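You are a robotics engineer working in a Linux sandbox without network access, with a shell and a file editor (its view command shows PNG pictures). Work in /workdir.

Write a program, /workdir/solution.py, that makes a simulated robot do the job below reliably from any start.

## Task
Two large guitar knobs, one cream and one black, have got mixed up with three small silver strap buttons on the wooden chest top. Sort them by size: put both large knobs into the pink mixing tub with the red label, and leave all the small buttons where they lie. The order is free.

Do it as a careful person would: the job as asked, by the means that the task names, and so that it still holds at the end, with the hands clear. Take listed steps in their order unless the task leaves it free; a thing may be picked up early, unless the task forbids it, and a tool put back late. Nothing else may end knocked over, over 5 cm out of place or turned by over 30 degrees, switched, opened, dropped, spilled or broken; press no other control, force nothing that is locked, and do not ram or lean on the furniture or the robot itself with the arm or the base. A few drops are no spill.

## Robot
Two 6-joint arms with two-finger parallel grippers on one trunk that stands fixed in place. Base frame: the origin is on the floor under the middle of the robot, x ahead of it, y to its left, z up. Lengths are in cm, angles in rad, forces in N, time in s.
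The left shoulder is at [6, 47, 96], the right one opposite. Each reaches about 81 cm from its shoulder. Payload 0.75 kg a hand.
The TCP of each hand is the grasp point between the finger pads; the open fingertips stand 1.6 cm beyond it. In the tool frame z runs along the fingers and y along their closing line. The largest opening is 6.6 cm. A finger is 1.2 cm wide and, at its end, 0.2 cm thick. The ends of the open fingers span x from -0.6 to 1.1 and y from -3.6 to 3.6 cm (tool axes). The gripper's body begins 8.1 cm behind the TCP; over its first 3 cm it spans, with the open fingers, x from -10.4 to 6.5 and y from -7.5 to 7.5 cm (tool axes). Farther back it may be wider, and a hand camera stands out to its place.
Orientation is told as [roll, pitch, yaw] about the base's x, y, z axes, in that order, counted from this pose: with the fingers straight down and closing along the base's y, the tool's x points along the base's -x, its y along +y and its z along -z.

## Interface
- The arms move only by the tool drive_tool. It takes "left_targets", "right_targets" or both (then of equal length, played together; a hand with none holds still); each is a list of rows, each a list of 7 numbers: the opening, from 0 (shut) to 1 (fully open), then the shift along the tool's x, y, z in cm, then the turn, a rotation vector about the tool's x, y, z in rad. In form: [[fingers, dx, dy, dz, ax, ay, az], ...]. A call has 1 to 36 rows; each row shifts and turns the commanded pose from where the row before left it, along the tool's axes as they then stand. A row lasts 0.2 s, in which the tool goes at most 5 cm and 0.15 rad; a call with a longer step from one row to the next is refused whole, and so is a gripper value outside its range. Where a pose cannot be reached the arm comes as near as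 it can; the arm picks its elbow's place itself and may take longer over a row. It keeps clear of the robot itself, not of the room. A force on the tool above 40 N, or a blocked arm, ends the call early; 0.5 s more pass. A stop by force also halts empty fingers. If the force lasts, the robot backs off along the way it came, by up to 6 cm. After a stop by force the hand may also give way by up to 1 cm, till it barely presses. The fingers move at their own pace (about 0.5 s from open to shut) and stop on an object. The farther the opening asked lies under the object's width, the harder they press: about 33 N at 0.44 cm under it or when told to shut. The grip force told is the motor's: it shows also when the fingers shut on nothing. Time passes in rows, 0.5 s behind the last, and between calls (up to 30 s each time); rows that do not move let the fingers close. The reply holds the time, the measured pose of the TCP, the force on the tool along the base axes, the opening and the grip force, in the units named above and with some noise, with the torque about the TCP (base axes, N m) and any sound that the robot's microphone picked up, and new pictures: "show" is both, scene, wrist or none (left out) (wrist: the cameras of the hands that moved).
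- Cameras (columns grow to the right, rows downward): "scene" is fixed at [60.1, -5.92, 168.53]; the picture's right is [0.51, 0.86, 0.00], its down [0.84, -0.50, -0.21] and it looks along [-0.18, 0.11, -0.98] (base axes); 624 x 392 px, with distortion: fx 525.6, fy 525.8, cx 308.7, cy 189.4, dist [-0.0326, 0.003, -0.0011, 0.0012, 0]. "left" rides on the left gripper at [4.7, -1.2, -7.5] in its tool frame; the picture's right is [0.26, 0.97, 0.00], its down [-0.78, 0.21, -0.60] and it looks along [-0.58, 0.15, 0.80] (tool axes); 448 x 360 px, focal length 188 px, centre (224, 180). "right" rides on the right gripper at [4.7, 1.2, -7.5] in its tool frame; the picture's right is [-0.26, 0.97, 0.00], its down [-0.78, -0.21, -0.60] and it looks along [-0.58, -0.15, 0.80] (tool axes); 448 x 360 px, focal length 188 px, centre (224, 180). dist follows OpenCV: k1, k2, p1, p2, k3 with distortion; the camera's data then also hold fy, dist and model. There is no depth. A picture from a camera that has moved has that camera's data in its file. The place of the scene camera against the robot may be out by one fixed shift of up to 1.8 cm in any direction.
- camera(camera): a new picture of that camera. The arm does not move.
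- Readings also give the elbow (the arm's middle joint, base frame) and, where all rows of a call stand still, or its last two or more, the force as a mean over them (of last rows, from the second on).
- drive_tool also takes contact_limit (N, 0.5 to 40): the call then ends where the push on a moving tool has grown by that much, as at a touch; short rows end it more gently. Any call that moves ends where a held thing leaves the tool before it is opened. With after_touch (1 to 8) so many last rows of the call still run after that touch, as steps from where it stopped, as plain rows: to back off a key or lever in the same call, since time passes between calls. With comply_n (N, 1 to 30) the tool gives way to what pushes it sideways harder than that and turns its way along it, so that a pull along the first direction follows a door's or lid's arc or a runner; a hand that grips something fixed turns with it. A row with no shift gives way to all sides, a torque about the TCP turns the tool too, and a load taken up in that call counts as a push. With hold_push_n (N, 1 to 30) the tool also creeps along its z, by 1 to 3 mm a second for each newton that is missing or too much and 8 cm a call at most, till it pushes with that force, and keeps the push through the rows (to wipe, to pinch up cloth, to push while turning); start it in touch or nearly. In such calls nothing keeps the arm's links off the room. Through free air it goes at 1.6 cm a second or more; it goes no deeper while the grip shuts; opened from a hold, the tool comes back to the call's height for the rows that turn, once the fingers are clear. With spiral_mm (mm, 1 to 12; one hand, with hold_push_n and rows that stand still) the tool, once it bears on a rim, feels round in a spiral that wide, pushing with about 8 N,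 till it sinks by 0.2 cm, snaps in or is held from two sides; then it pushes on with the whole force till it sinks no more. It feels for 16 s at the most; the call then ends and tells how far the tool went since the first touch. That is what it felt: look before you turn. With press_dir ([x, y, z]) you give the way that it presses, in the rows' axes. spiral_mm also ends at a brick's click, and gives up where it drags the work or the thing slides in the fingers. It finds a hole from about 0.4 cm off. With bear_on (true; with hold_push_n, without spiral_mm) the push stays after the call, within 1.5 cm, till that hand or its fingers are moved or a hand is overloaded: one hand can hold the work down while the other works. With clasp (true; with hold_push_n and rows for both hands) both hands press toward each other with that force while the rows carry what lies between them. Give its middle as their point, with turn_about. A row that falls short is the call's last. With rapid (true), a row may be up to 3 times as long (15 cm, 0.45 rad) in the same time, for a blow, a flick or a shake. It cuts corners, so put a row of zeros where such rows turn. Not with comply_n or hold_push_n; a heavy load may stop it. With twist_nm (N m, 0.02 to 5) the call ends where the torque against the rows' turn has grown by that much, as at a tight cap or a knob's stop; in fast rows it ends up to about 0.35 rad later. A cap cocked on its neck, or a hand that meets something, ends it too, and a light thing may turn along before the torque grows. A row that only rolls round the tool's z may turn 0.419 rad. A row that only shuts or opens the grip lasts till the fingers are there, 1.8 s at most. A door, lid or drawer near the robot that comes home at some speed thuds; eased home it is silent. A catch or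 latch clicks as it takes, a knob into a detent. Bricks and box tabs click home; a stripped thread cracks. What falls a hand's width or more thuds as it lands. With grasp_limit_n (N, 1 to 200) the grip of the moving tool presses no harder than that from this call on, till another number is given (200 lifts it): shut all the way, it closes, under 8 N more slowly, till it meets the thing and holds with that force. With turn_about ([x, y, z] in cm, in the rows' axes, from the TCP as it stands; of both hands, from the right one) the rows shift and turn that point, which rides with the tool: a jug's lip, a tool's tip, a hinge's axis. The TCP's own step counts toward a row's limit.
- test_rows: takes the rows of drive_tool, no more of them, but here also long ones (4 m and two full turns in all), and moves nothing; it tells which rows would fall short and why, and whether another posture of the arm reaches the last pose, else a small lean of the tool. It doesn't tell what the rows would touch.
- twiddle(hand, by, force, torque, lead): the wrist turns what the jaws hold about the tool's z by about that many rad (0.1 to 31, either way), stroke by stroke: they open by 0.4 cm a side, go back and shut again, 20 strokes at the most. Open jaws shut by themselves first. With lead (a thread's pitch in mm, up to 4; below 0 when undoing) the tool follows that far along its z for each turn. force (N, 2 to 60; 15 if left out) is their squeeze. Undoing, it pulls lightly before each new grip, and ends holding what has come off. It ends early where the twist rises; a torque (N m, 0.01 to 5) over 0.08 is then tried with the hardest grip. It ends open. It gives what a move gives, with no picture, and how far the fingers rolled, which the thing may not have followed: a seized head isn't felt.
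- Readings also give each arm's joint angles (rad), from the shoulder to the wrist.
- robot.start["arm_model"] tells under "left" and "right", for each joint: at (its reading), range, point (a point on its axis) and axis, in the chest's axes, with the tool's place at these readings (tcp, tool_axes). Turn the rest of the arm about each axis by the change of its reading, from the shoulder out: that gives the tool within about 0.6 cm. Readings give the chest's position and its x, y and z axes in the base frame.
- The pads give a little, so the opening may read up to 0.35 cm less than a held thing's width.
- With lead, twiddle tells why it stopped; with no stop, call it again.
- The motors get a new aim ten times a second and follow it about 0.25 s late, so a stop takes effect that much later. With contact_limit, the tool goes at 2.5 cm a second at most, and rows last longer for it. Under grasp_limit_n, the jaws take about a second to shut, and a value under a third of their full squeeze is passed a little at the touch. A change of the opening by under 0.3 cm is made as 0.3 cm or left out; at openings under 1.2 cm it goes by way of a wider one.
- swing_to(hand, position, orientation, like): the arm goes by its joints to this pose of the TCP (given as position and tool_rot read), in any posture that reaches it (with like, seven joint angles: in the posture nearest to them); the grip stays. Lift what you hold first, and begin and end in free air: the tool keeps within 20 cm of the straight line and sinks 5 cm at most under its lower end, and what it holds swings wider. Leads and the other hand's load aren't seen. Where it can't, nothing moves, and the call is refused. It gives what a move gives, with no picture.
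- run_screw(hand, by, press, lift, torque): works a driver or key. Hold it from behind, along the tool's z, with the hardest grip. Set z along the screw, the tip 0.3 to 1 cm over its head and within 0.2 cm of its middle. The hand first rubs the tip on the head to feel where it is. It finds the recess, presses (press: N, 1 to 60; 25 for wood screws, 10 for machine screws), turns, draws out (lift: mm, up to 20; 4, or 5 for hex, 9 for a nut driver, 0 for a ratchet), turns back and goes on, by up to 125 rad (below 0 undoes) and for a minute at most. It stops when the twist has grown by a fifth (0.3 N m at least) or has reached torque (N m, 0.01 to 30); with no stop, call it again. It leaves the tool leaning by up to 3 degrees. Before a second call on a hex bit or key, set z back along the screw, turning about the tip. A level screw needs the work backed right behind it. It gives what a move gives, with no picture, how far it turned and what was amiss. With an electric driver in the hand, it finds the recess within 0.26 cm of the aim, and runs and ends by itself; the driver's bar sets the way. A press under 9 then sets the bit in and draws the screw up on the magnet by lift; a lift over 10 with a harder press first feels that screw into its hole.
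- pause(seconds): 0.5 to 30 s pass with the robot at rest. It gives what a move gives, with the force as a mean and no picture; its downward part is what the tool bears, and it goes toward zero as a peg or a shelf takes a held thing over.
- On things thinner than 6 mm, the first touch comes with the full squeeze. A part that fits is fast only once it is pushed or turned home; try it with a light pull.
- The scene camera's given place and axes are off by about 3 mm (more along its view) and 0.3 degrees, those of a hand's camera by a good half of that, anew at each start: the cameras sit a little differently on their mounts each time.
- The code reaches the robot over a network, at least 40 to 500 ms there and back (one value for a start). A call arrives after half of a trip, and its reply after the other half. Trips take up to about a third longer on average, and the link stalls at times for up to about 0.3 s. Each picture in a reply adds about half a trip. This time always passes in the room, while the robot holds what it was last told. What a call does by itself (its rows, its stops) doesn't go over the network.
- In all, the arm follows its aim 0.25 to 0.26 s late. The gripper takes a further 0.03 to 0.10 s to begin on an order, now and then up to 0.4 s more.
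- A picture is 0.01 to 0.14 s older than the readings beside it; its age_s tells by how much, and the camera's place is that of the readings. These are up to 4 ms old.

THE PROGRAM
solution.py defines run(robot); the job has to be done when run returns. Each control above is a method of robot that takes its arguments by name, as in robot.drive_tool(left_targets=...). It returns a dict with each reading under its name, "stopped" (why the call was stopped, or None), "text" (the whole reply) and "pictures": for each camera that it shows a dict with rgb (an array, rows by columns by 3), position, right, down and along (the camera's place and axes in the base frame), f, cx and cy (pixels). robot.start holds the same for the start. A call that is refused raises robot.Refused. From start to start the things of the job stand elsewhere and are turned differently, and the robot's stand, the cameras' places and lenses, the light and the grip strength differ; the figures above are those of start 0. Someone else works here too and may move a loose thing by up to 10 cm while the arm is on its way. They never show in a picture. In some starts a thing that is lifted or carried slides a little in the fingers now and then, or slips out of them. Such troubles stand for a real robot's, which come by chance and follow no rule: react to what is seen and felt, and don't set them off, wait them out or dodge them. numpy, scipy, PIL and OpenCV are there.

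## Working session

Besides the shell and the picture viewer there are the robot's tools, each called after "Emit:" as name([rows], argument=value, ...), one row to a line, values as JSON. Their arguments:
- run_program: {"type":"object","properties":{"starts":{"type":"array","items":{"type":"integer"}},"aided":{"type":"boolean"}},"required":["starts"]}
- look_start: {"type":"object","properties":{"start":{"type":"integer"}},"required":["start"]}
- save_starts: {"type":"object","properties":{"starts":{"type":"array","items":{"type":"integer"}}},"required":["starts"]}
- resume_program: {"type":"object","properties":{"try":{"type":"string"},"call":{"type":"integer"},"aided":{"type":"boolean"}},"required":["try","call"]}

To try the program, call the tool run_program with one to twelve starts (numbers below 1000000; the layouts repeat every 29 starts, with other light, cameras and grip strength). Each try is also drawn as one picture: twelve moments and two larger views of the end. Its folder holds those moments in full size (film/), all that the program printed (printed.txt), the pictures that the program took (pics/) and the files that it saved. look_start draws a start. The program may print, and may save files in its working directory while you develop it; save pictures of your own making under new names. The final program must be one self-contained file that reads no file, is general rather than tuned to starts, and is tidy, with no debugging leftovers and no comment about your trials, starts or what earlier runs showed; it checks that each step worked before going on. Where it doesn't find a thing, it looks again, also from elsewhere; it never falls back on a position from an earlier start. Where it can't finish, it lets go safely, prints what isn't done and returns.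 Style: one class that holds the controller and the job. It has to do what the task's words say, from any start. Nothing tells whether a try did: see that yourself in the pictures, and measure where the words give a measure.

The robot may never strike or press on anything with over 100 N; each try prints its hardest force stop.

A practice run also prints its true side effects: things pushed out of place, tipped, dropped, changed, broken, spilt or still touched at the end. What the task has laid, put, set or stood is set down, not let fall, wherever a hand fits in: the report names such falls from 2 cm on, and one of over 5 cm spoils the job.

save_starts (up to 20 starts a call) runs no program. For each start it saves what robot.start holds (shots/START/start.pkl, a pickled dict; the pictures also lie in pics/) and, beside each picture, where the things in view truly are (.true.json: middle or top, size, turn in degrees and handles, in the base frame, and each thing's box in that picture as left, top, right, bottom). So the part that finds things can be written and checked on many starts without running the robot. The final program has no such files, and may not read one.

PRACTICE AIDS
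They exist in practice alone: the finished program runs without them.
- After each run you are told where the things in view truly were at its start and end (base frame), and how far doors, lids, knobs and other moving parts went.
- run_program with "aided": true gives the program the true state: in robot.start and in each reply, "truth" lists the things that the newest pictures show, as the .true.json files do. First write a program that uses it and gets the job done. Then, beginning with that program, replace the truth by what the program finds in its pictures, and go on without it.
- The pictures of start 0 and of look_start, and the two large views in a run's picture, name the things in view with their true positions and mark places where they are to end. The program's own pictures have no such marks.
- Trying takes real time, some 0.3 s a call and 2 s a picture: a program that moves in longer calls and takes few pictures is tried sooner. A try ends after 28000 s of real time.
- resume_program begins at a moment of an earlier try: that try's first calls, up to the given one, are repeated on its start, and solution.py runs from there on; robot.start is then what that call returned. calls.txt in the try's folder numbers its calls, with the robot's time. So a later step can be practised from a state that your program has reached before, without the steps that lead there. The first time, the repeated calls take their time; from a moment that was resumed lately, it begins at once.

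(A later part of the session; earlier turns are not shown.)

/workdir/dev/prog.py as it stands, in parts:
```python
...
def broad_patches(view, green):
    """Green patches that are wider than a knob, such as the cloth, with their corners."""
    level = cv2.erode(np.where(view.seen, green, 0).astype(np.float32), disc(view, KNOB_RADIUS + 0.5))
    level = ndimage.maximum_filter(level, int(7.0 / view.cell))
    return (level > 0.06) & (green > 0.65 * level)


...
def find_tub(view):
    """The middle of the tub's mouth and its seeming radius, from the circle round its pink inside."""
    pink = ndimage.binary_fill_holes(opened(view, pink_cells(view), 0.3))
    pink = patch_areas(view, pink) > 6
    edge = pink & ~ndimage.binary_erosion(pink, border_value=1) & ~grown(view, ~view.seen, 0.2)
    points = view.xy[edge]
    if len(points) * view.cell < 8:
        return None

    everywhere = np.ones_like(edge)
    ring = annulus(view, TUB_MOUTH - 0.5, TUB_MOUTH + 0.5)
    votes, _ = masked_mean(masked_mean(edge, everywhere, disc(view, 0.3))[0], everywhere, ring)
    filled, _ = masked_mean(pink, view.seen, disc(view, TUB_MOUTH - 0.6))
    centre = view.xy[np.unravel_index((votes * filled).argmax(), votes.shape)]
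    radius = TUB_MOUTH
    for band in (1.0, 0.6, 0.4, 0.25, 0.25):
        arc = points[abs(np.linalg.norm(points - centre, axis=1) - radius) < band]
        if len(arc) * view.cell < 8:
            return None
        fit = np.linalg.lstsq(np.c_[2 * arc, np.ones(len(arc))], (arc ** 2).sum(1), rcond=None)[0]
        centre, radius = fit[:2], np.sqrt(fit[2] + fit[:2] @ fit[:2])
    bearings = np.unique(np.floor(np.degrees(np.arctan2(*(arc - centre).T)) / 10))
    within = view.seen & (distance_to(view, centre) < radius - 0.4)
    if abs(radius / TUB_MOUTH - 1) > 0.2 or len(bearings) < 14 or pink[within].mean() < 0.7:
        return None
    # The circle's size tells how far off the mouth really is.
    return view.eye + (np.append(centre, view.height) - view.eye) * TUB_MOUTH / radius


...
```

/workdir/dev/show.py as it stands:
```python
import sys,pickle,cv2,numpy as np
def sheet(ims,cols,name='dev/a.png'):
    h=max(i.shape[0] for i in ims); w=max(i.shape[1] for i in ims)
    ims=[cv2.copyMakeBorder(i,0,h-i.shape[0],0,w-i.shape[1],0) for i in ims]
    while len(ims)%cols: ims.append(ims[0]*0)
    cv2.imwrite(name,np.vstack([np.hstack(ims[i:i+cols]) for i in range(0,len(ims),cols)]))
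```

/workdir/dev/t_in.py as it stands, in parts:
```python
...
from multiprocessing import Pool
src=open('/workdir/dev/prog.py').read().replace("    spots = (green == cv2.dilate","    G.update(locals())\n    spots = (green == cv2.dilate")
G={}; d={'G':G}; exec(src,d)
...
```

View /workdir/dev/a.png

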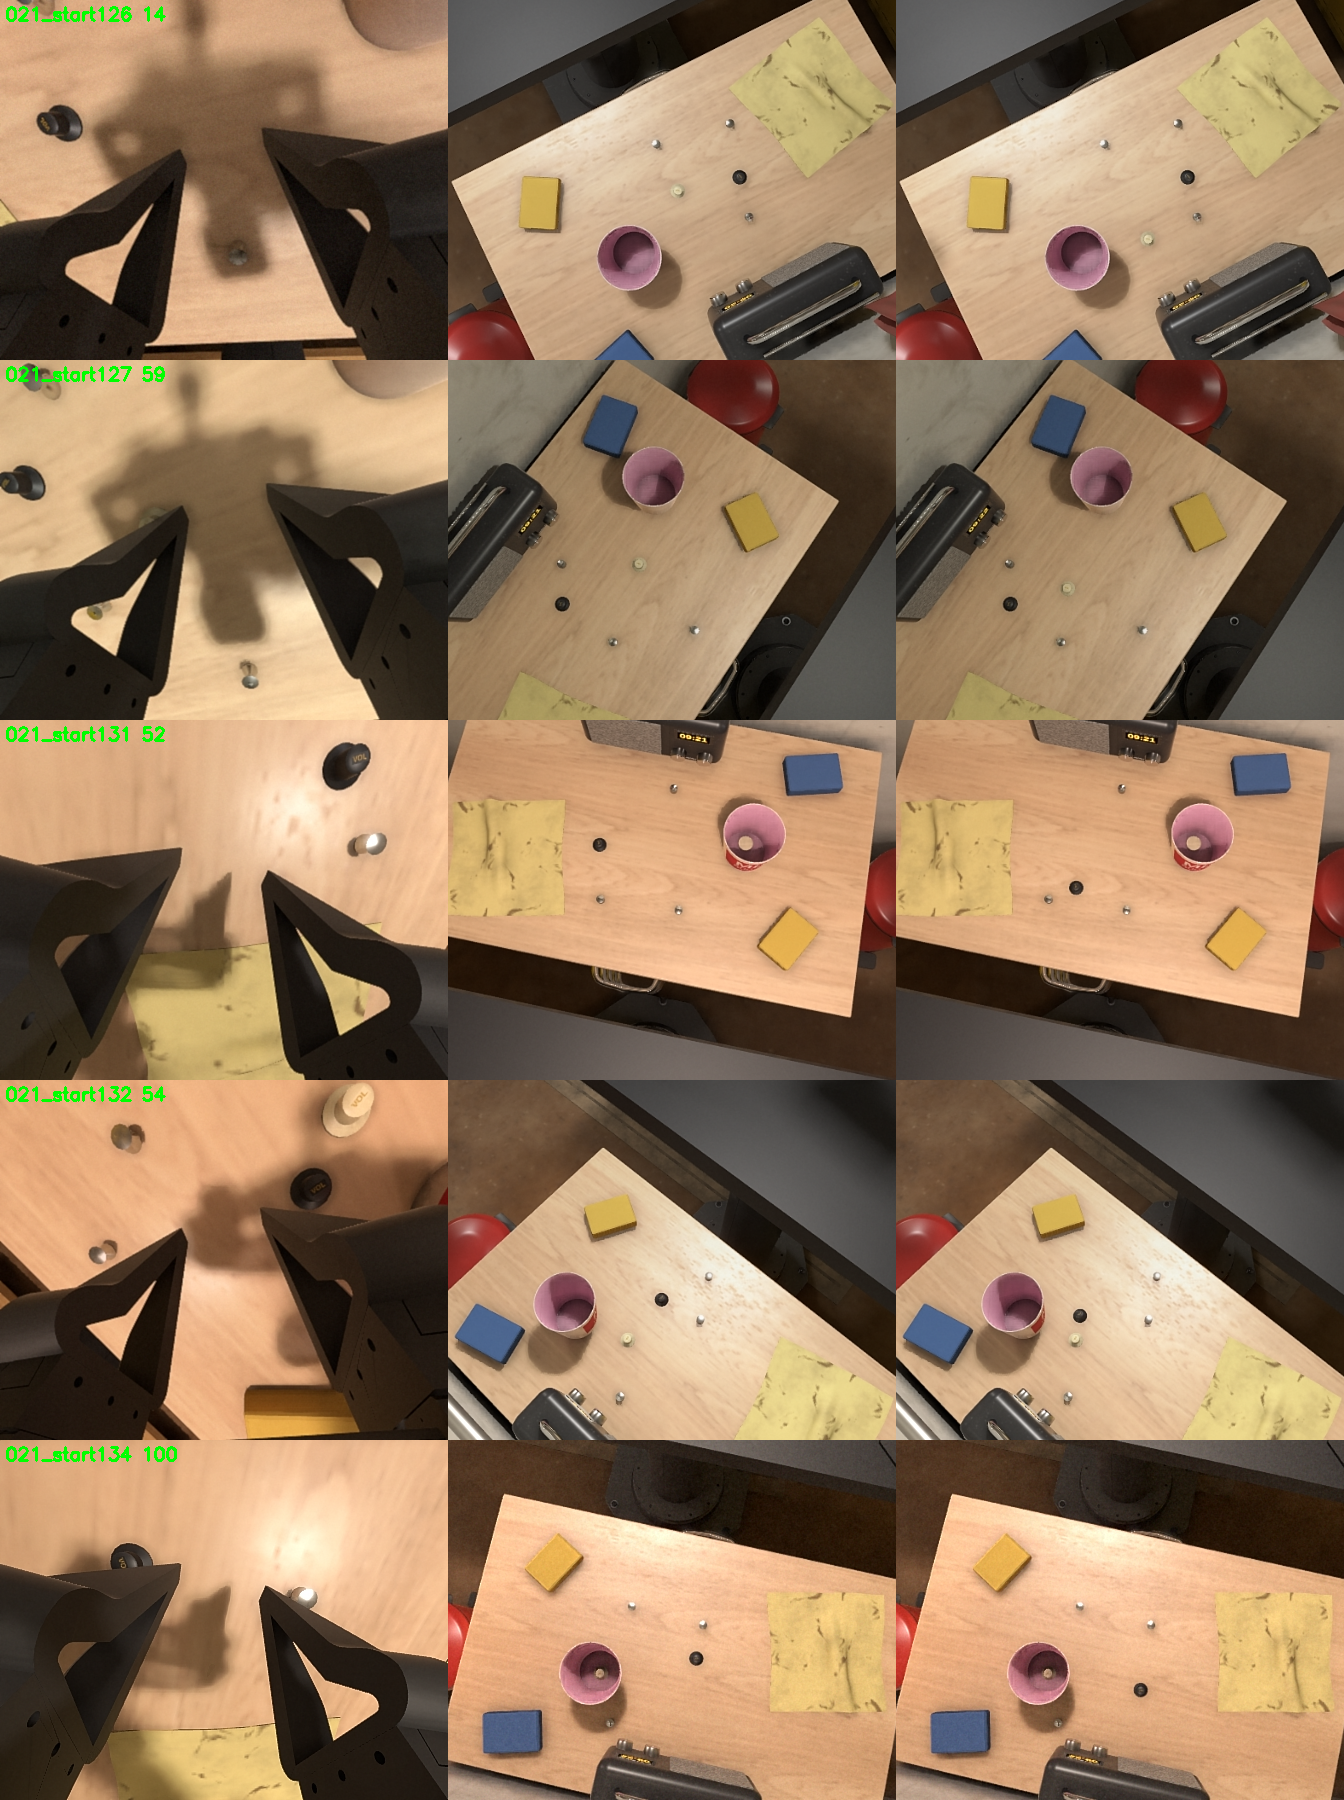

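```bash
cd /workdir; python3 - <<'E'
s=open('dev/prog.py').read()
s=s.replace('''"""Green patches that are wider than a knob, such as the cloth, with their corners."""''','''"""The green patches that are wider than a knob, such as the cloth, out to their corners."""''')
s=s.replace('''    """The middle of the tub's mouth and its seeming radius, from the circle round its pink inside."""''','''    """The middle of the tub's mouth, from the circle round its pink inside, else None."""''')
s=s.rstrip('\n')+'\n'
open('dev/prog.py','w').write(s)
E
cp dev/prog.py solution.py; python3 -m pyflakes solution.py 2>&1 | head; awk 'length>112{print FILENAME": "FNR": "length}' solution.py; grep -n "print(\|open(\|pickle\|DEBUG\|truth\|start" solution.py; python3 - <<'E'
import ast,re
src=open('/workdir/solution.py').read(); t=ast.parse(src)
names=[n.name for n in ast.walk(t) if isinstance(n,ast.FunctionDef)]+[x.id for n in t.body if isinstance(n,ast.Assign) for x in ast.walk(n.targets[0]) if isinstance(x,ast.Name)]
print('unused:',[n for n in names if len(re.findall(r'\b'+n+r'\b',src))<2], 'classes:',[n.name for n in t.body if isinstance(n,ast.ClassDef)])
E
sed -n '/^def against_wood/,/^def find_knob_near/p' solution.py
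```

```text
python3.13: No module named pyflakes
600:        self.reading = robot.start
804:            start = self.tip(hand)
824:                aim = start + miss
1046:            print(f"Setback: {trouble}")
1072:            print(f"The {kind} knob is in the tub." if kind in self.stowed else
unused: ['run', '__init__'] classes: ['KnobSorter']
def against_wood(view):
    """The colour measures less those of the wood in the view, with the tint of glare taken out."""
    wood = view.seen & ~view.glare & (abs(view.green) < 0.08) & (view.warm > 0.15)
    if wood.sum() < 50:
        wood = np.ones_like(wood)
    wood &= view.light >= np.percentile(view.light[wood], 30)
    light = view.light - np.median(view.light[wood | (view.seen & view.glare)])
    warm, green = (a - np.median(a[wood]) for a in (view.warm, view.green))
    sheen = opened(view, view.glare & (abs(green) < 0.115), 0.9)
    return light, warm, green - sheen * masked_mean(green, sheen, disc(view, 2.5))[0]


def broad_patches(view, green):
    """The green patches that are wider than a knob, such as the cloth, out to their corners."""
    level = cv2.erode(np.where(view.seen, green, 0).astype(np.float32), disc(view, KNOB_RADIUS + 0.5))
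    level = ndimage.maximum_filter(level, int(7.0 / view.cell))
    return (level > 0.06) & (green > 0.65 * level)


def find_knob(view, kind, where):
    """The knob's place, if it lies where the mask allows, else None.

    A knob is a round patch of its size that differs from what lies round it on all sides:
    the cream one is greener, the black one darker and less warm. Deep shade is dark and a
    little green as well, but it is warmer than the lit wood.
    """
    light, warm, green = against_wood(view)
    dark = (light + 1.5 * warm < -0.8) & (warm < -0.05) & ~view.glare
    if kind == "cream":
        measure = green - 0.14 * np.clip(warm - 0.05, 0.0, 0.35) * (light < -0.2)
        least, plain = 0.03, view.seen & ~dark & (measure < 0.04)
        unlike = (abs(green) > 0.115) | (light + 1.5 * warm < -1.2) | broad_patches(view, measure)
        size = 1.5
    else:
        measure = np.minimum(-light - 2.5 * np.maximum(warm, -0.25), -1.6 * light).clip(-0.2)
        least, plain = 0.9, view.seen & ~dark
        unlike, size = (abs(green) > 0.1) | (dark & (measure > 0.85)), 12.0
    unlike = patch_areas(view, opened(view, view.seen & unlike, 0.2)) > size
    ground = view.seen & ~grown(view, unlike, 0.3)

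    inside, share = masked_mean(measure, ground, disc(view, 0.9))
    ring = annulus(view, 1.65, 2.35)
    n = len(ring) // 2
    sector = np.floor(np.arctan2(*np.mgrid[-n:n + 1, -n:n + 1]) / (np.pi / 4)) % 8
    means, shares = np.array([masked_mean(measure, plain, ring & (sector == k))
                              for k in range(8)]).swapaxes(0, 1)
    around = np.sort(np.where(shares > 0.5, means, -np.inf), axis=0)
    usable = where & (share > 0.7) & np.isfinite(around[-4]) & (masked_mean(plain, view.seen, ring)[0] > 0.7)
    score = np.where(usable, inside - np.maximum(around[-2], 0.0), 0.0)

    smooth, _ = masked_mean(measure, ground, disc(view, 0.2))
    for _ in range(4):
        peak = np.unravel_index(score.argmax(), score.shape)
        if score[peak] < least:
            break
        gap = distance_to(view, view.xy[peak])
        patch = ground & (gap < 2.6) & (smooth > inside[peak] - score[peak] / 2)
        areas = patch_areas(view, opened(view, ndimage.binary_fill_holes(patch), 0.2))
        cells = view.xy[hulls(areas == areas.max())]
        area, spread = len(cells) * view.cell ** 2, np.linalg.norm(cells - cells.mean(0), axis=1).max()
        if 2.6 < area < 9.0 and spread < 2.0:
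            return np.append(cells.mean(0), view.height)
        score[gap < 2.0] = 0.0
    return None


def find_knob_near(picture, kind, place):
```

Emit:
run_program(starts=[136,137,138,139,140,141,142,143,144,152])

```text
start 136: the program ran to its end; ended at 216 s after 151 calls; force stops 0; side effects: none; picture: runs/022_start136/film.png
truly, at the start (base frame, cm): cream volume knob middle [48.0, 4.3, 75.7], turned -167.0 degrees; stained mixing tub middle [53.4, -17.4, 80.8], turned -32.0 degrees; black volume knob middle [45.1, 12.0, 75.7], turned -120.0 degrees; chrome strap button middle [39.5, 10.4, 75.6], turned -103.0 degrees; chrome strap button middle [56.4, 2.7, 75.6], turned -60.0 degrees; chrome strap button middle [40.9, -8.3, 75.6], turned -14.0 degrees; yellow sanding sponge middle [37.0, -25.0, 76.3]; tack cloth middle [42.0, 27.1, 75.2], its own corners [[29.5, 35.4, 75.1], [33.8, 14.2, 75.1], [54.7, 19.1, 75.3], [50.3, 39.6, 75.1]], 95% lying open
truly, at the end (base frame, cm): cream volume knob middle [53.2, -15.1, 76.3], turned 175.0 degrees; stained mixing tub middle [53.5, -17.3, 80.8], turned -31.0 degrees; black volume knob middle [53.2, -17.6, 76.4], turned -73.0 degrees; chrome strap button middle [39.5, 10.4, 75.6], turned -103.0 degrees; chrome strap button middle [56.4, 2.7, 75.6], turned -60.0 degrees; chrome strap button middle [40.9, -8.3, 75.6], turned -14.0 degrees; yellow sanding sponge middle [37.0, -25.0, 76.3]; tack cloth middle [42.0, 27.1, 75.2], its own corners [[29.5, 35.4, 75.1], [33.8, 14.2, 75.1], [54.7, 19.1, 75.3], [50.3, 39.6, 75.1]], 95% lying open; red wiping rag middle [70.0, 18.5, 116.3], its own corners [[68.7, 28.5, 106.4], [69.0, 9.3, 106.6], [70.9, 9.4, 106.8], [70.5, 28.1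, 107.1]], 8% lying open
truly, parts that move: shop radio tuning knob turns from 0 (shut) to 270 (open) degrees: 0 at the start, 0 to 0 on the way, 0 at the end; shop radio volume knob turns from 0 (shut) to 270 (open) degrees: 0 at the start, 0 to 0 on the way, 0 at the end; top template chest drawer slides from 0 (shut) to 393 (open) mm: 0 at the start, 0 to 0 on the way, 0 at the end; second template chest drawer slides from 0 (shut) to 393 (open) mm: 0 at the start, 0 to 0 on the way, 0 at the end; third template chest drawer slides from 0 (shut) to 393 (open) mm: 0 at the start, 0 to 0 on the way, 0 at the end
Setback: stopped in row 5 (right hand): the held thing left the tool; the commanded pose is now the measured one
The cream knob is in the tub.
The black knob is in the tub.

start 137: the program ran to its end; ended at 144 s after 111 calls; force stops 0; side effects: none; picture: runs/022_start137/film.png
truly, at the start (base frame, cm): cream volume knob middle [49.3, 8.9, 75.7], turned -101.0 degrees; stained mixing tub middle [53.1, -3.3, 80.8], turned -13.0 degrees; black volume knob middle [49.5, 21.9, 75.7], turned -44.0 degrees; chrome strap button middle [44.6, 16.6, 75.6], turned -19.0 degrees; chrome strap button middle [58.4, 9.1, 75.6], turned -156.0 degrees; chrome strap button middle [31.8, 6.8, 75.6], turned -38.0 degrees; yellow sanding sponge middle [37.0, -15.0, 76.3]; red wiping rag middle [70.0, 28.5, 116.3], its own corners [[68.6, 38.5, 106.4], [69.0, 19.3, 106.6], [70.9, 19.4, 106.8], [70.5, 38.2, 107.1]], 8% lying open; tack cloth middle [42.0, 37.1, 75.2], its own corners [[29.5, 45.4, 75.1], [33.8, 24.2, 75.1], [54.7, 29.1, 75.3], [50.3, 49.6, 75.1]], 95% lying open; shop radio tuning knob middle [65.1, 5.1, 80.6], turned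 to 0.0 degrees (shut 0.0, open 270.0)
truly, at the end (base frame, cm): cream volume knob middle [53.0, -4.8, 76.1], turned -31.0 degrees; stained mixing tub middle [53.3, -3.4, 80.8], turned -14.0 degrees; black volume knob middle [51.4, -1.7, 76.3], turned 155.0 degrees; chrome strap button middle [44.6, 16.6, 75.6], turned -19.0 degrees; chrome strap button middle [58.4, 9.1, 75.6], turned -156.0 degrees; chrome strap button middle [31.8, 6.8, 75.6], turned -38.0 degrees; tack cloth middle [42.0, 37.1, 75.2], its own corners [[29.5, 45.4, 75.1], [33.8, 24.2, 75.1], [54.7, 29.1, 75.3], [50.3, 49.6, 75.1]], 95% lying open; red wiping rag middle [70.0, 28.5, 116.3], its own corners [[68.6, 38.5, 106.4], [69.0, 19.3, 106.6], [70.9, 19.4, 106.8], [70.5, 38.2, 107.1]], 8% lying open; yellow sanding sponge middle [37.0, -15.0, 76.3]
truly, parts that move: shop radio tuning knob turns from 0 (shut) to 270 (open) degrees: 0 at the start, 0 to 0 on the way, 0 at the end; shop radio volume knob turns from 0 (shut) to 270 (open) degrees: 0 at the start, 0 to 0 on the way, 0 at the end; top template chest drawer slides from 0 (shut) to 393 (open) mm: 0 at the start, 0 to 0 on the way, 0 at the end; second template chest drawer slides from 0 (shut) to 393 (open) mm: 0 at the start, 0 to 0 on the way, 0 at the end; third template chest drawer slides from 0 (shut) to 393 (open) mm: 0 at the start, 0 to 0 on the way, 0 at the end
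Setback: the left hand doesn't see the cream knob
The cream knob is in the tub.
The black knob is in the tub.

start 138: the program ran to its end; ended at 136 s after 95 calls; force stops 0; side effects: none; picture: runs/022_start138/film.png
truly, at the start (base frame, cm): cream volume knob middle [45.5, -8.3, 75.7], turned -7.0 degrees; stained mixing tub middle [50.9, -18.5, 80.8], turned -55.0 degrees; black volume knob middle [45.5, 9.9, 75.7], turned -110.0 degrees; chrome strap button middle [37.2, 6.4, 75.6], turned 58.0 degrees; chrome strap button middle [58.1, 2.2, 75.6], turned -65.0 degrees; chrome strap button middle [32.9, 2.0, 75.6], turned -176.0 degrees; yellow sanding sponge middle [37.0, -20.0, 76.3]; tack cloth middle [42.0, 32.1, 75.2], its own corners [[29.5, 40.4, 75.1], [33.8, 19.2, 75.1], [54.7, 24.1, 75.3], [50.3, 44.6, 75.1]], 95% lying open; top template chest drawer middle [44.4, 7.0, 64.7], slid to 0.0 (shut 0.0, open 39.3); shop radio tuning knob middle [65.1, 0.1, 80.6], turned to 0.0 degrees (shut 0.0, open 270.0); shop radio volume knob middle [65.1, 4.8, 80.6], turned to 0.0 degrees (shut 0.0, open 270.0)
truly, at the end (base frame, cm): cream volume knob middle [50.7, -17.5, 76.1], turned -34.0 degrees; stained mixing tub middle [50.8, -18.6, 80.8], turned -56.0 degrees; black volume knob middle [52.5, -18.1, 76.3], turned 18.0 degrees; chrome strap button middle [37.2, 6.4, 75.6], turned 58.0 degrees; chrome strap button middle [58.1, 2.2, 75.6], turned -65.0 degrees; chrome strap button middle [32.9, 2.0, 75.6], turned -176.0 degrees; tack cloth middle [42.0, 32.1, 75.2], its own corners [[29.5, 40.4, 75.1], [33.8, 19.2, 75.1], [54.7, 24.1, 75.3], [50.3, 44.6, 75.1]], 95% lying open; yellow sanding sponge middle [37.0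, -20.0, 76.3]; red wiping rag middle [70.0, 23.5, 116.3], its own corners [[68.6, 33.5, 106.4], [69.0, 14.3, 106.6], [70.9, 14.4, 106.8], [70.5, 33.2, 107.1]], 8% lying open
truly, parts that move: top template chest drawer slides from 0 (shut) to 393 (open) mm: 0 at the start, 0 to 0 on the way, 0 at the end; shop radio tuning knob turns from 0 (shut) to 270 (open) degrees: 0 at the start, 0 to 0 on the way, 0 at the end; shop radio volume knob turns from 0 (shut) to 270 (open) degrees: 0 at the start, 0 to 0 on the way, 0 at the end; second template chest drawer slides from 0 (shut) to 393 (open) mm: 0 at the start, 0 to 0 on the way, 0 at the end; third template chest drawer slides from 0 (shut) to 393 (open) mm: 0 at the start, 0 to 0 on the way, 0 at the end
The cream knob is in the tub.
The black knob is in the tub.

start 139: the program ran to its end; ended at 177 s after 117 calls; force stops 0; side effects: none; picture: runs/022_start139/film.png
truly, at the start (base frame, cm): cream volume knob middle [49.3, 0.0, 75.7], turned 143.0 degrees; stained mixing tub middle [51.6, -14.2, 80.8], turned 142.0 degrees; black volume knob middle [50.0, 10.6, 75.7], turned -87.0 degrees; chrome strap button middle [45.8, 12.3, 75.6], turned -128.0 degrees; chrome strap button middle [58.5, 0.9, 75.6], turned -64.0 degrees; chrome strap button middle [31.9, 2.7, 75.6], turned -33.0 degrees; yellow sanding sponge middle [37.0, -20.0, 76.3]; shop radio tuning knob middle [65.1, 0.1, 80.6], turned to 0.0 degrees (shut 0.0, open 270.0); tack cloth middle [42.0, 32.1, 75.2], its own corners [[29.5, 40.4, 75.1], [33.8, 19.2, 75.1], [54.7, 24.1, 75.3], [50.3, 44.6, 75.1]], 95% lying open
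truly, at the end (base frame, cm): cream volume knob middle [49.9, -13.9, 76.1], turned 114.0 degrees; stained mixing tub middle [51.7, -14.2, 80.8], turned 142.0 degrees; black volume knob middle [53.0, -14.1, 76.1], turned -100.0 degrees; chrome strap button middle [45.8, 12.3, 75.6], turned -128.0 degrees; chrome strap button middle [58.5, 0.9, 75.6], turned -64.0 degrees; chrome strap button middle [31.9, 2.7, 75.6], turned -33.0 degrees; tack cloth middle [42.0, 32.1, 75.2], its own corners [[29.5, 40.4, 75.1], [33.8, 19.2, 75.1], [54.7, 24.1, 75.3], [50.3, 44.6, 75.1]], 95% lying open; blue wiping rag middle [70.0, 47.7, 116.3], its own corners [[69.5, 57.7, 106.2], [68.6, 38.7, 107.2], [70.8, 38.6, 106.5], [71.4, 57.8, 107.3]], 8% lying open; yellow sanding sponge middle [37.0, -20.0, 76.3]; red wiping rag middle [70.0, 23.5, 116.3], its own corners [[68.6, 33.5, 106.4], [69.0, 14.3, 106.6], [70.9, 14.4, 106.8], [70.5, 33.2, 107.1]], 8% lying open
truly, parts that move: shop radio tuning knob turns from 0 (shut) to 270 (open) degrees: 0 at the start, 0 to 0 on the way, 0 at the end; shop radio volume knob turns from 0 (shut) to 270 (open) degrees: 0 at the start, 0 to 0 on the way, 0 at the end; top template chest drawer slides from 0 (shut) to 393 (open) mm: 0 at the start, 0 to 0 on the way, 0 at the end; second template chest drawer slides from 0 (shut) to 393 (open) mm: 0 at the start, 0 to 0 on the way, 0 at the end; third template chest drawer slides from 0 (shut) to 393 (open) mm: 0 at the start, 0 to 0 on the way, 0 at the end
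Setback: the left hand doesn't see the black knob
The cream knob is in the tub.
The black knob is in the tub.

start 140: the program ran to its end; ended at 139 s after 87 calls; force stops 0; side effects: none; picture: runs/022_start140/film.png
truly, at the start (base frame, cm): cream volume knob middle [48.8, 8.0, 75.7], turned 64.0 degrees; stained mixing tub middle [52.0, -5.0, 80.8], turned 89.0 degrees; black volume knob middle [45.6, 14.5, 75.7], turned 103.0 degrees; chrome strap button middle [36.7, 22.8, 75.6], turned -134.0 degrees; chrome strap button middle [56.3, 12.9, 75.6], turned 138.0 degrees; chrome strap button middle [42.4, 4.0, 75.6], turned -44.0 degrees; yellow sanding sponge middle [37.0, -15.0, 76.3]; red wiping rag middle [70.0, 28.5, 116.3], its own corners [[68.7, 38.5, 106.4], [69.0, 19.3, 106.6], [70.9, 19.4, 106.8], [70.5, 38.1, 107.1]], 8% lying open; tack cloth middle [42.0, 37.1, 75.2], its own corners [[29.5, 45.4, 75.1], [33.8, 24.2, 75.1], [54.7, 29.1, 75.3], [50.3, 49.6, 75.1]], 95% lying open
truly, at the end (base frame, cm): cream volume knob middle [50.8, -3.4, 76.1], turned 2.0 degrees; stained mixing tub middle [52.1, -5.2, 80.8], turned 90.0 degrees; black volume knob middle [52.7, -5.5, 76.1], turned 55.0 degrees; chrome strap button middle [36.7, 22.8, 75.6], turned -134.0 degrees; chrome strap button middle [56.3, 12.9, 75.6], turned 138.0 degrees; chrome strap button middle [42.4, 4.0, 75.6], turned -44.0 degrees; tack cloth middle [42.0, 37.1, 75.2], its own corners [[29.5, 45.4, 75.1], [33.8, 24.2, 75.1], [54.7, 29.1, 75.3], [50.3, 49.6, 75.1]], 95% lying open; red wiping rag middle [70.0, 28.5, 116.3], its own corners [[68.7, 38.5, 106.4], [69.0, 19.3, 106.6], [70.9, 19.4, 106.8], [70.5, 38.1, 107.1]], 8% lying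 open; yellow sanding sponge middle [37.0, -15.0, 76.3]
truly, parts that move: shop radio volume knob turns from 0 (shut) to 270 (open) degrees: 0 at the start, 0 to 0 on the way, 0 at the end; shop radio tuning knob turns from 0 (shut) to 270 (open) degrees: 0 at the start, 0 to 0 on the way, 0 at the end; top template chest drawer slides from 0 (shut) to 393 (open) mm: 0 at the start, 0 to 0 on the way, 0 at the end; second template chest drawer slides from 0 (shut) to 393 (open) mm: 0 at the start, 0 to 0 on the way, 0 at the end; third template chest drawer slides from 0 (shut) to 393 (open) mm: 0 at the start, 0 to 0 on the way, 0 at the end
Setback: the left hand doesn't see the black knob
The cream knob is in the tub.
The black knob is in the tub.

start 141: the program ran to its end; ended at 209 s after 148 calls; force stops 0; side effects: none; picture: runs/022_start141/film.png
truly, at the start (base frame, cm): cream volume knob middle [52.7, 1.6, 75.7], turned 17.0 degrees; stained mixing tub middle [56.0, -7.7, 80.8], turned -87.0 degrees; black volume knob middle [49.2, 8.7, 75.7], turned -176.0 degrees; chrome strap button middle [46.2, 12.2, 75.6], turned 110.0 degrees; chrome strap button middle [62.8, 3.0, 75.6], turned 139.0 degrees; chrome strap button middle [45.8, 2.5, 75.6], turned 44.0 degrees; yellow sanding sponge middle [37.0, -20.0, 76.3]; tack cloth middle [42.0, 32.1, 75.2], its own corners [[29.5, 40.4, 75.1], [33.8, 19.2, 75.1], [54.7, 24.1, 75.3], [50.3, 44.6, 75.1]], 95% lying open; red wiping rag middle [70.0, 23.5, 116.3], its own corners [[68.7, 33.5, 106.4], [69.0, 14.3, 106.6], [70.9, 14.4, 106.8], [70.5, 33.1, 107.1]], 8% lying open; shop radio tuning knob middle [65.1, 0.1, 80.6], turned to 0.0 degrees (shut 0.0, open 270.0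); shop radio volume knob middle [65.1, 4.8, 80.6], turned to 0.0 degrees (shut 0.0, open 270.0); top template chest drawer middle [44.4, 7.0, 64.7], slid to 0.0 (shut 0.0, open 39.3); shop radio middle [70.2, 10.0, 84.6], turned -90.0 degrees
truly, at the end (base frame, cm): stained mixing tub middle [55.8, -7.9, 80.8], turned -87.0 degrees; black volume knob middle [56.2, -9.7, 76.1], turned 172.0 degrees; chrome strap button middle [46.2, 12.2, 75.6], turned 110.0 degrees; chrome strap button middle [62.8, 3.0, 75.6], turned 139.0 degrees; chrome strap button middle [45.8, 2.5, 75.6], turned 44.0 degrees; tack cloth middle [42.0, 32.1, 75.2], its own corners [[29.5, 40.4, 75.1], [33.8, 19.2, 75.1], [54.7, 24.1, 75.3], [50.3, 44.6, 75.1]], 95% lying open; yellow sanding sponge middle [37.0, -20.0, 76.3]; red wiping rag middle [70.0, 23.5, 116.3], its own corners [[68.7, 33.5, 106.4], [69.0, 14.3, 106.6], [70.9, 14.4, 106.8], [70.5, 33.1, 107.1]], 8% lying open
truly, parts that move: shop radio tuning knob turns from 0 (shut) to 270 (open) degrees: 0 at the start, 0 to 0 on the way, 0 at the end; shop radio volume knob turns from 0 (shut) to 270 (open) degrees: 0 at the start, 0 to 0 on the way, 0 at the end; top template chest drawer slides from 0 (shut) to 393 (open) mm: 0 at the start, 0 to 0 on the way, 0 at the end; second template chest drawer slides from 0 (shut) to 393 (open) mm: 0 at the start, 0 to 0 on the way, 0 at the end
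Setback: the left hand doesn't see the black knob
The cream knob is in the tub.
The black knob is in the tub.

start 142: the program ran to its end; ended at 146 s after 117 calls; force stops 0; side effects: none; picture: runs/022_start142/film.png
truly, at the start (base frame, cm): cream volume knob middle [49.2, 11.7, 75.7], turned -145.0 degrees; stained mixing tub middle [54.3, -2.6, 80.8], turned 99.0 degrees; black volume knob middle [54.5, 20.5, 75.7], turned 13.0 degrees; chrome strap button middle [45.0, 19.9, 75.6], turned -44.0 degrees; chrome strap button middle [62.4, 12.0, 75.6], turned 64.0 degrees; chrome strap button middle [43.2, 2.3, 75.6], turned 3.0 degrees; yellow sanding sponge middle [37.0, -15.0, 76.3]; tack cloth middle [42.0, 37.1, 75.2], its own corners [[29.5, 45.4, 75.1], [33.8, 24.2, 75.1], [54.7, 29.1, 75.3], [50.3, 49.6, 75.1]], 95% lying open; red wiping rag middle [70.0, 28.5, 116.3], its own corners [[68.7, 38.5, 106.4], [69.0, 19.3, 106.6], [70.9, 19.4, 106.8], [70.5, 38.1, 107.1]], 8% lying open; shop radio tuning knob middle [65.1, 5.1, 80.6], turned to 0.0 degrees (shut 0.0, open 270.0); shop radio volume knob middle [65.1, 9.8, 80.6], turned to 0.0 degrees (shut 0.0, open 270.0)
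truly, at the end (base frame, cm): cream volume knob middle [53.2, -1.6, 76.4], turned 122.0 degrees; stained mixing tub middle [54.3, -2.5, 80.8], turned 98.0 degrees; black volume knob middle [54.6, -2.9, 76.1], turned -14.0 degrees; chrome strap button middle [45.0, 19.9, 75.6], turned -44.0 degrees; chrome strap button middle [62.4, 12.0, 75.6], turned 64.0 degrees; chrome strap button middle [43.2, 2.3, 75.6], turned 3.0 degrees; tack cloth middle [42.0, 37.1, 75.2], its own corners [[29.5, 45.4, 75.1], [33.8, 24.2, 75.1], [54.7, 29.1, 75.3], [50.3, 49.6, 75.1]], 95% lying open; red wiping rag middle [70.0, 28.5, 116.3], its own corners [[68.7, 38.5, 106.4], [69.0, 19.3, 106.6], [70.9, 19.4, 106.8], [70.5, 38.1, 107.1]], 8% lying open; yellow sanding sponge middle [37.0, -15.0, 76.3]
truly, parts that move: shop radio tuning knob turns from 0 (shut) to 270 (open) degrees: 0 at the start, 0 to 0 on the way, 0 at the end; shop radio volume knob turns from 0 (shut) to 270 (open) degrees: 0 at the start, 0 to 0 on the way, 0 at the end; top template chest drawer slides from 0 (shut) to 393 (open) mm: 0 at the start, 0 to 0 on the way, 0 at the end; second template chest drawer slides from 0 (shut) to 393 (open) mm: 0 at the start, 0 to 0 on the way, 0 at the end; third template chest drawer slides from 0 (shut) to 393 (open) mm: 0 at the start, 0 to 0 on the way, 0 at the end
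Setback: the cream knob isn't where it was
Setback: stopped in row 5 (left hand): the held thing left the tool; the commanded pose is now the measured one
The cream knob is in the tub.
The black knob is in the tub.

start 143: the program ran to its end; ended at 215 s after 145 calls; force stops 0; side effects: none; picture: runs/022_start143/film.png
truly, at the start (base frame, cm): cream volume knob middle [57.5, 4.9, 75.7], turned 19.0 degrees; stained mixing tub middle [61.5, -10.2, 80.8], turned 92.0 degrees; black volume knob middle [59.4, 20.8, 75.7], turned -99.0 degrees; chrome strap button middle [48.7, 11.6, 75.6], turned 114.0 degrees; chrome strap button middle [64.1, 10.0, 75.6], turned 5.0 degrees; chrome strap button middle [48.7, -0.6, 75.6], turned 45.0 degrees; yellow sanding sponge middle [42.0, -15.0, 76.3]; tack cloth middle [47.0, 37.1, 75.2], its own corners [[34.5, 45.4, 75.1], [38.8, 24.2, 75.1], [59.7, 29.1, 75.3], [55.3, 49.6, 75.1]], 95% lying open; top template chest drawer middle [49.4, 12.0, 64.7], slid to 0.0 (shut 0.0, open 39.3)
truly, at the end (base frame, cm): cream volume knob middle [59.3, -10.3, 76.4], turned 141.0 degrees; stained mixing tub middle [61.5, -10.2, 80.8], turned 91.0 degrees; black volume knob middle [62.4, -11.2, 76.1], turned 156.0 degrees; chrome strap button middle [48.7, 11.6, 75.6], turned 114.0 degrees; chrome strap button middle [64.1, 10.0, 75.6], turned 5.0 degrees; chrome strap button middle [48.7, -0.6, 75.6], turned 45.0 degrees; tack cloth middle [47.0, 37.1, 75.2], its own corners [[34.5, 45.4, 75.1], [38.8, 24.2, 75.1], [59.7, 29.1, 75.3], [55.3, 49.6, 75.1]], 95% lying open; yellow sanding sponge middle [42.0, -15.0, 76.3]; blue wiping rag middle [75.0, 52.7, 116.3], its own corners [[74.5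, 62.7, 106.2], [73.6, 43.7, 107.2], [75.8, 43.6, 106.5], [76.4, 62.8, 107.3]], 8% lying open; red wiping rag middle [75.0, 28.5, 116.3], its own corners [[73.6, 38.5, 106.4], [74.0, 19.3, 106.6], [75.9, 19.4, 106.8], [75.5, 38.2, 107.1]], 8% lying open
truly, parts that move: top template chest drawer slides from 0 (shut) to 393 (open) mm: 0 at the start, 0 to 0 on the way, 0 at the end; shop radio volume knob turns from 0 (shut) to 270 (open) degrees: 0 at the start, 0 to 0 on the way, 0 at the end; shop radio tuning knob turns from 0 (shut) to 270 (open) degrees: 0 at the start, 0 to 0 on the way, 0 at the end; second template chest drawer slides from 0 (shut) to 393 (open) mm: 0 at the start, 0 to 0 on the way, 0 at the end; third template chest drawer slides from 0 (shut) to 393 (open) mm: 0 at the start, 0 to 0 on the way, 0 at the end
Setback: the left hand doesn't see the black knob
The cream knob is in the tub.
The black knob is in the tub.

start 144: the program ran to its end; ended at 184 s after 135 calls; force stops 0; side effects: none; picture: runs/022_start144/film.png
truly, at the start (base frame, cm): cream volume knob middle [48.4, 4.9, 75.7], turned 66.0 degrees; stained mixing tub middle [52.0, -7.0, 80.8], turned -152.0 degrees; black volume knob middle [52.4, 10.9, 75.7], turned -30.0 degrees; chrome strap button middle [44.5, 14.6, 75.6], turned -119.0 degrees; chrome strap button middle [62.9, 3.6, 75.6], turned 92.0 degrees; chrome strap button middle [35.7, 1.6, 75.6], turned -40.0 degrees; yellow sanding sponge middle [37.0, -20.0, 76.3]; tack cloth middle [42.0, 32.1, 75.2], its own corners [[29.5, 40.4, 75.1], [33.8, 19.2, 75.1], [54.7, 24.1, 75.3], [50.3, 44.6, 75.1]], 95% lying open; red wiping rag middle [70.0, 23.5, 116.3], its own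 corners [[68.6, 33.5, 106.4], [69.0, 14.3, 106.6], [70.9, 14.4, 106.8], [70.5, 33.2, 107.1]], 8% lying open; shop radio volume knob middle [65.1, 4.8, 80.6], turned to 0.0 degrees (shut 0.0, open 270.0); shop radio middle [70.2, 10.0, 84.6], turned -90.0 degrees; shop radio tuning knob middle [65.1, 0.1, 80.6], turned to 0.0 degrees (shut 0.0, open 270.0)
truly, at the end (base frame, cm): cream volume knob middle [51.8, -6.3, 76.1], turned 48.0 degrees; stained mixing tub middle [51.9, -7.0, 80.8], turned -151.0 degrees; black volume knob middle [50.9, -8.2, 76.1], turned -12.0 degrees; chrome strap button middle [44.5, 14.6, 75.6], turned -119.0 degrees; chrome strap button middle [62.9, 3.6, 75.6], turned 92.0 degrees; chrome strap button middle [35.7, 1.6, 75.6], turned -40.0 degrees; tack cloth middle [42.0, 32.1, 75.2], its own corners [[29.5, 40.4, 75.1], [33.8, 19.2, 75.1], [54.7, 24.1, 75.3], [50.3, 44.6, 75.1]], 95% lying open; yellow sanding sponge middle [37.0, -20.0, 76.3]; red wiping rag middle [70.0, 23.5, 116.3], its own corners [[68.6, 33.5, 106.4], [69.0, 14.3, 106.6], [70.9, 14.4, 106.8], [70.5, 33.2, 107.1]], 8% lying open
truly, parts that move: shop radio volume knob turns from 0 (shut) to 270 (open) degrees: 0 at the start, 0 to 0 on the way, 0 at the end; shop radio tuning knob turns from 0 (shut) to 270 (open) degrees: 0 at the start, 0 to 0 on the way, 0 at the end; top template chest drawer slides from 0 (shut) to 393 (open) mm: 0 at the start, 0 to 0 on the way, 0 at the end
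Setback: the right hand doesn't see the cream knob
The cream knob is in the tub.
The black knob is in the tub.

start 152: the program ran to its end; ended at 123 s after 92 calls; force stops 0; side effects: none; picture: runs/022_start152/film.png
truly, at the start (base frame, cm): cream volume knob middle [45.8, 9.3, 75.7], turned 96.0 degrees; stained mixing tub middle [52.3, -3.0, 80.8], turned -102.0 degrees; black volume knob middle [56.5, 16.1, 75.7], turned 169.0 degrees; chrome strap button middle [39.2, 14.0, 75.6], turned -109.0 degrees; chrome strap button middle [61.9, 1.4, 75.6], turned 21.0 degrees; chrome strap button middle [37.0, 1.1, 75.6], turned 118.0 degrees; yellow sanding sponge middle [37.0, -20.0, 76.3]; tack cloth middle [42.0, 32.1, 75.2], its own corners [[29.5, 40.4, 75.1], [33.8, 19.2, 75.1], [54.7, 24.1, 75.3], [50.3, 44.6, 75.1]], 95% lying open; red wiping rag middle [70.0, 23.5, 116.3], its own corners [[68.6, 33.5, 106.4], [69.0, 14.3, 106.6], [70.9, 14.4, 106.8], [70.5, 33.2, 107.1]], 8% lying open; shop radio volume knob middle [65.1, 4.8, 80.6], turned to 0.0 degrees (shut 0.0, open 270.0)
truly, at the end (base frame, cm): cream volume knob middle [52.5, -3.8, 76.1], turned 161.0 degrees; stained mixing tub middle [52.2, -2.8, 80.8], turned -102.0 degrees; black volume knob middle [53.5, -1.8, 76.4], turned -92.0 degrees; chrome strap button middle [39.2, 14.0, 75.6], turned -109.0 degrees; chrome strap button middle [61.9, 1.4, 75.6], turned 21.0 degrees; chrome strap button middle [37.0, 1.1, 75.6], turned 118.0 degrees; tack cloth middle [42.0, 32.1, 75.2], its own corners [[29.5, 40.4, 75.1], [33.8, 19.2, 75.1], [54.7, 24.1, 75.3], [50.3, 44.6, 75.1]], 95% lying open; yellow sanding sponge middle [37.0, -20.0, 76.3]
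truly, parts that move: shop radio volume knob turns from 0 (shut) to 270 (open) degrees: 0 at the start, 0 to 0 on the way, 0 at the end; shop radio tuning knob turns from 0 (shut) to 270 (open) degrees: 0 at the start, 0 to 0 on the way, 0 at the end; top template chest drawer slides from 0 (shut) to 393 (open) mm: 0 at the start, 0 to 0 on the way, 0 at the end; second template chest drawer slides from 0 (shut) to 393 (open) mm: 0 at the start, 0 to 0 on the way, 0 at the end; third template chest drawer slides from 0 (shut) to 393 (open) mm: 0 at the start, 0 to 0 on the way, 0 at the end
The cream knob is in the tub.
The black knob is in the tub.
```

```bash
cd /workdir; ls runs/022_start141/pics | grep png | tr '\n' ' '; ls runs/022_start141/film; python3 - <<'E'
import sys,glob,cv2;sys.path.insert(0,'dev')
from show import sheet
fs=sorted(glob.glob('runs/022_start141/pics/*.png'))[-12:]; ims=[]
for f in fs:
    im=cv2.imread(f); im=im[16:376,88:536] if 'scene' in f else im
    im=im.copy(); cv2.putText(im,f.split('/')[-1],(5,20),0,.6,(0,255,0),2); ims.append(im)
sheet(ims,4,'dev/a.png')
E
```

```text
000_left.png 000_right.png 000_scene.png 004_scene.png 008_left.png 009_scene.png 012_left.png 013_scene.png 016_left.png 020_scene.png 024_left.png 025_scene.png 028_left.png 029_scene.png 032_left.png 038_left.png 055_scene.png 059_right.png 060_scene.png 063_right.png 064_scene.png 067_right.png 073_right.png 080_right.png 084_right.png 089_right.png 096_right.png 098_scene.png 103_left.png 104_scene.png 107_left.png 108_scene.png 111_left.png 117_left.png 132_scene.png 135_right.png 136_scene.png 139_right.png 140_scene.png 143_right.png 149_right.png 155_right.png 159_right.png 162_right.png 169_right.png 00_0s.png
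01_13s.png
02_25s.png
03_35s.png
04_60s.png
05_74s.png
06_93s.png
07_109s.png
08_131s.png
09_158s.png
10_183s.png
11_209s.png
```

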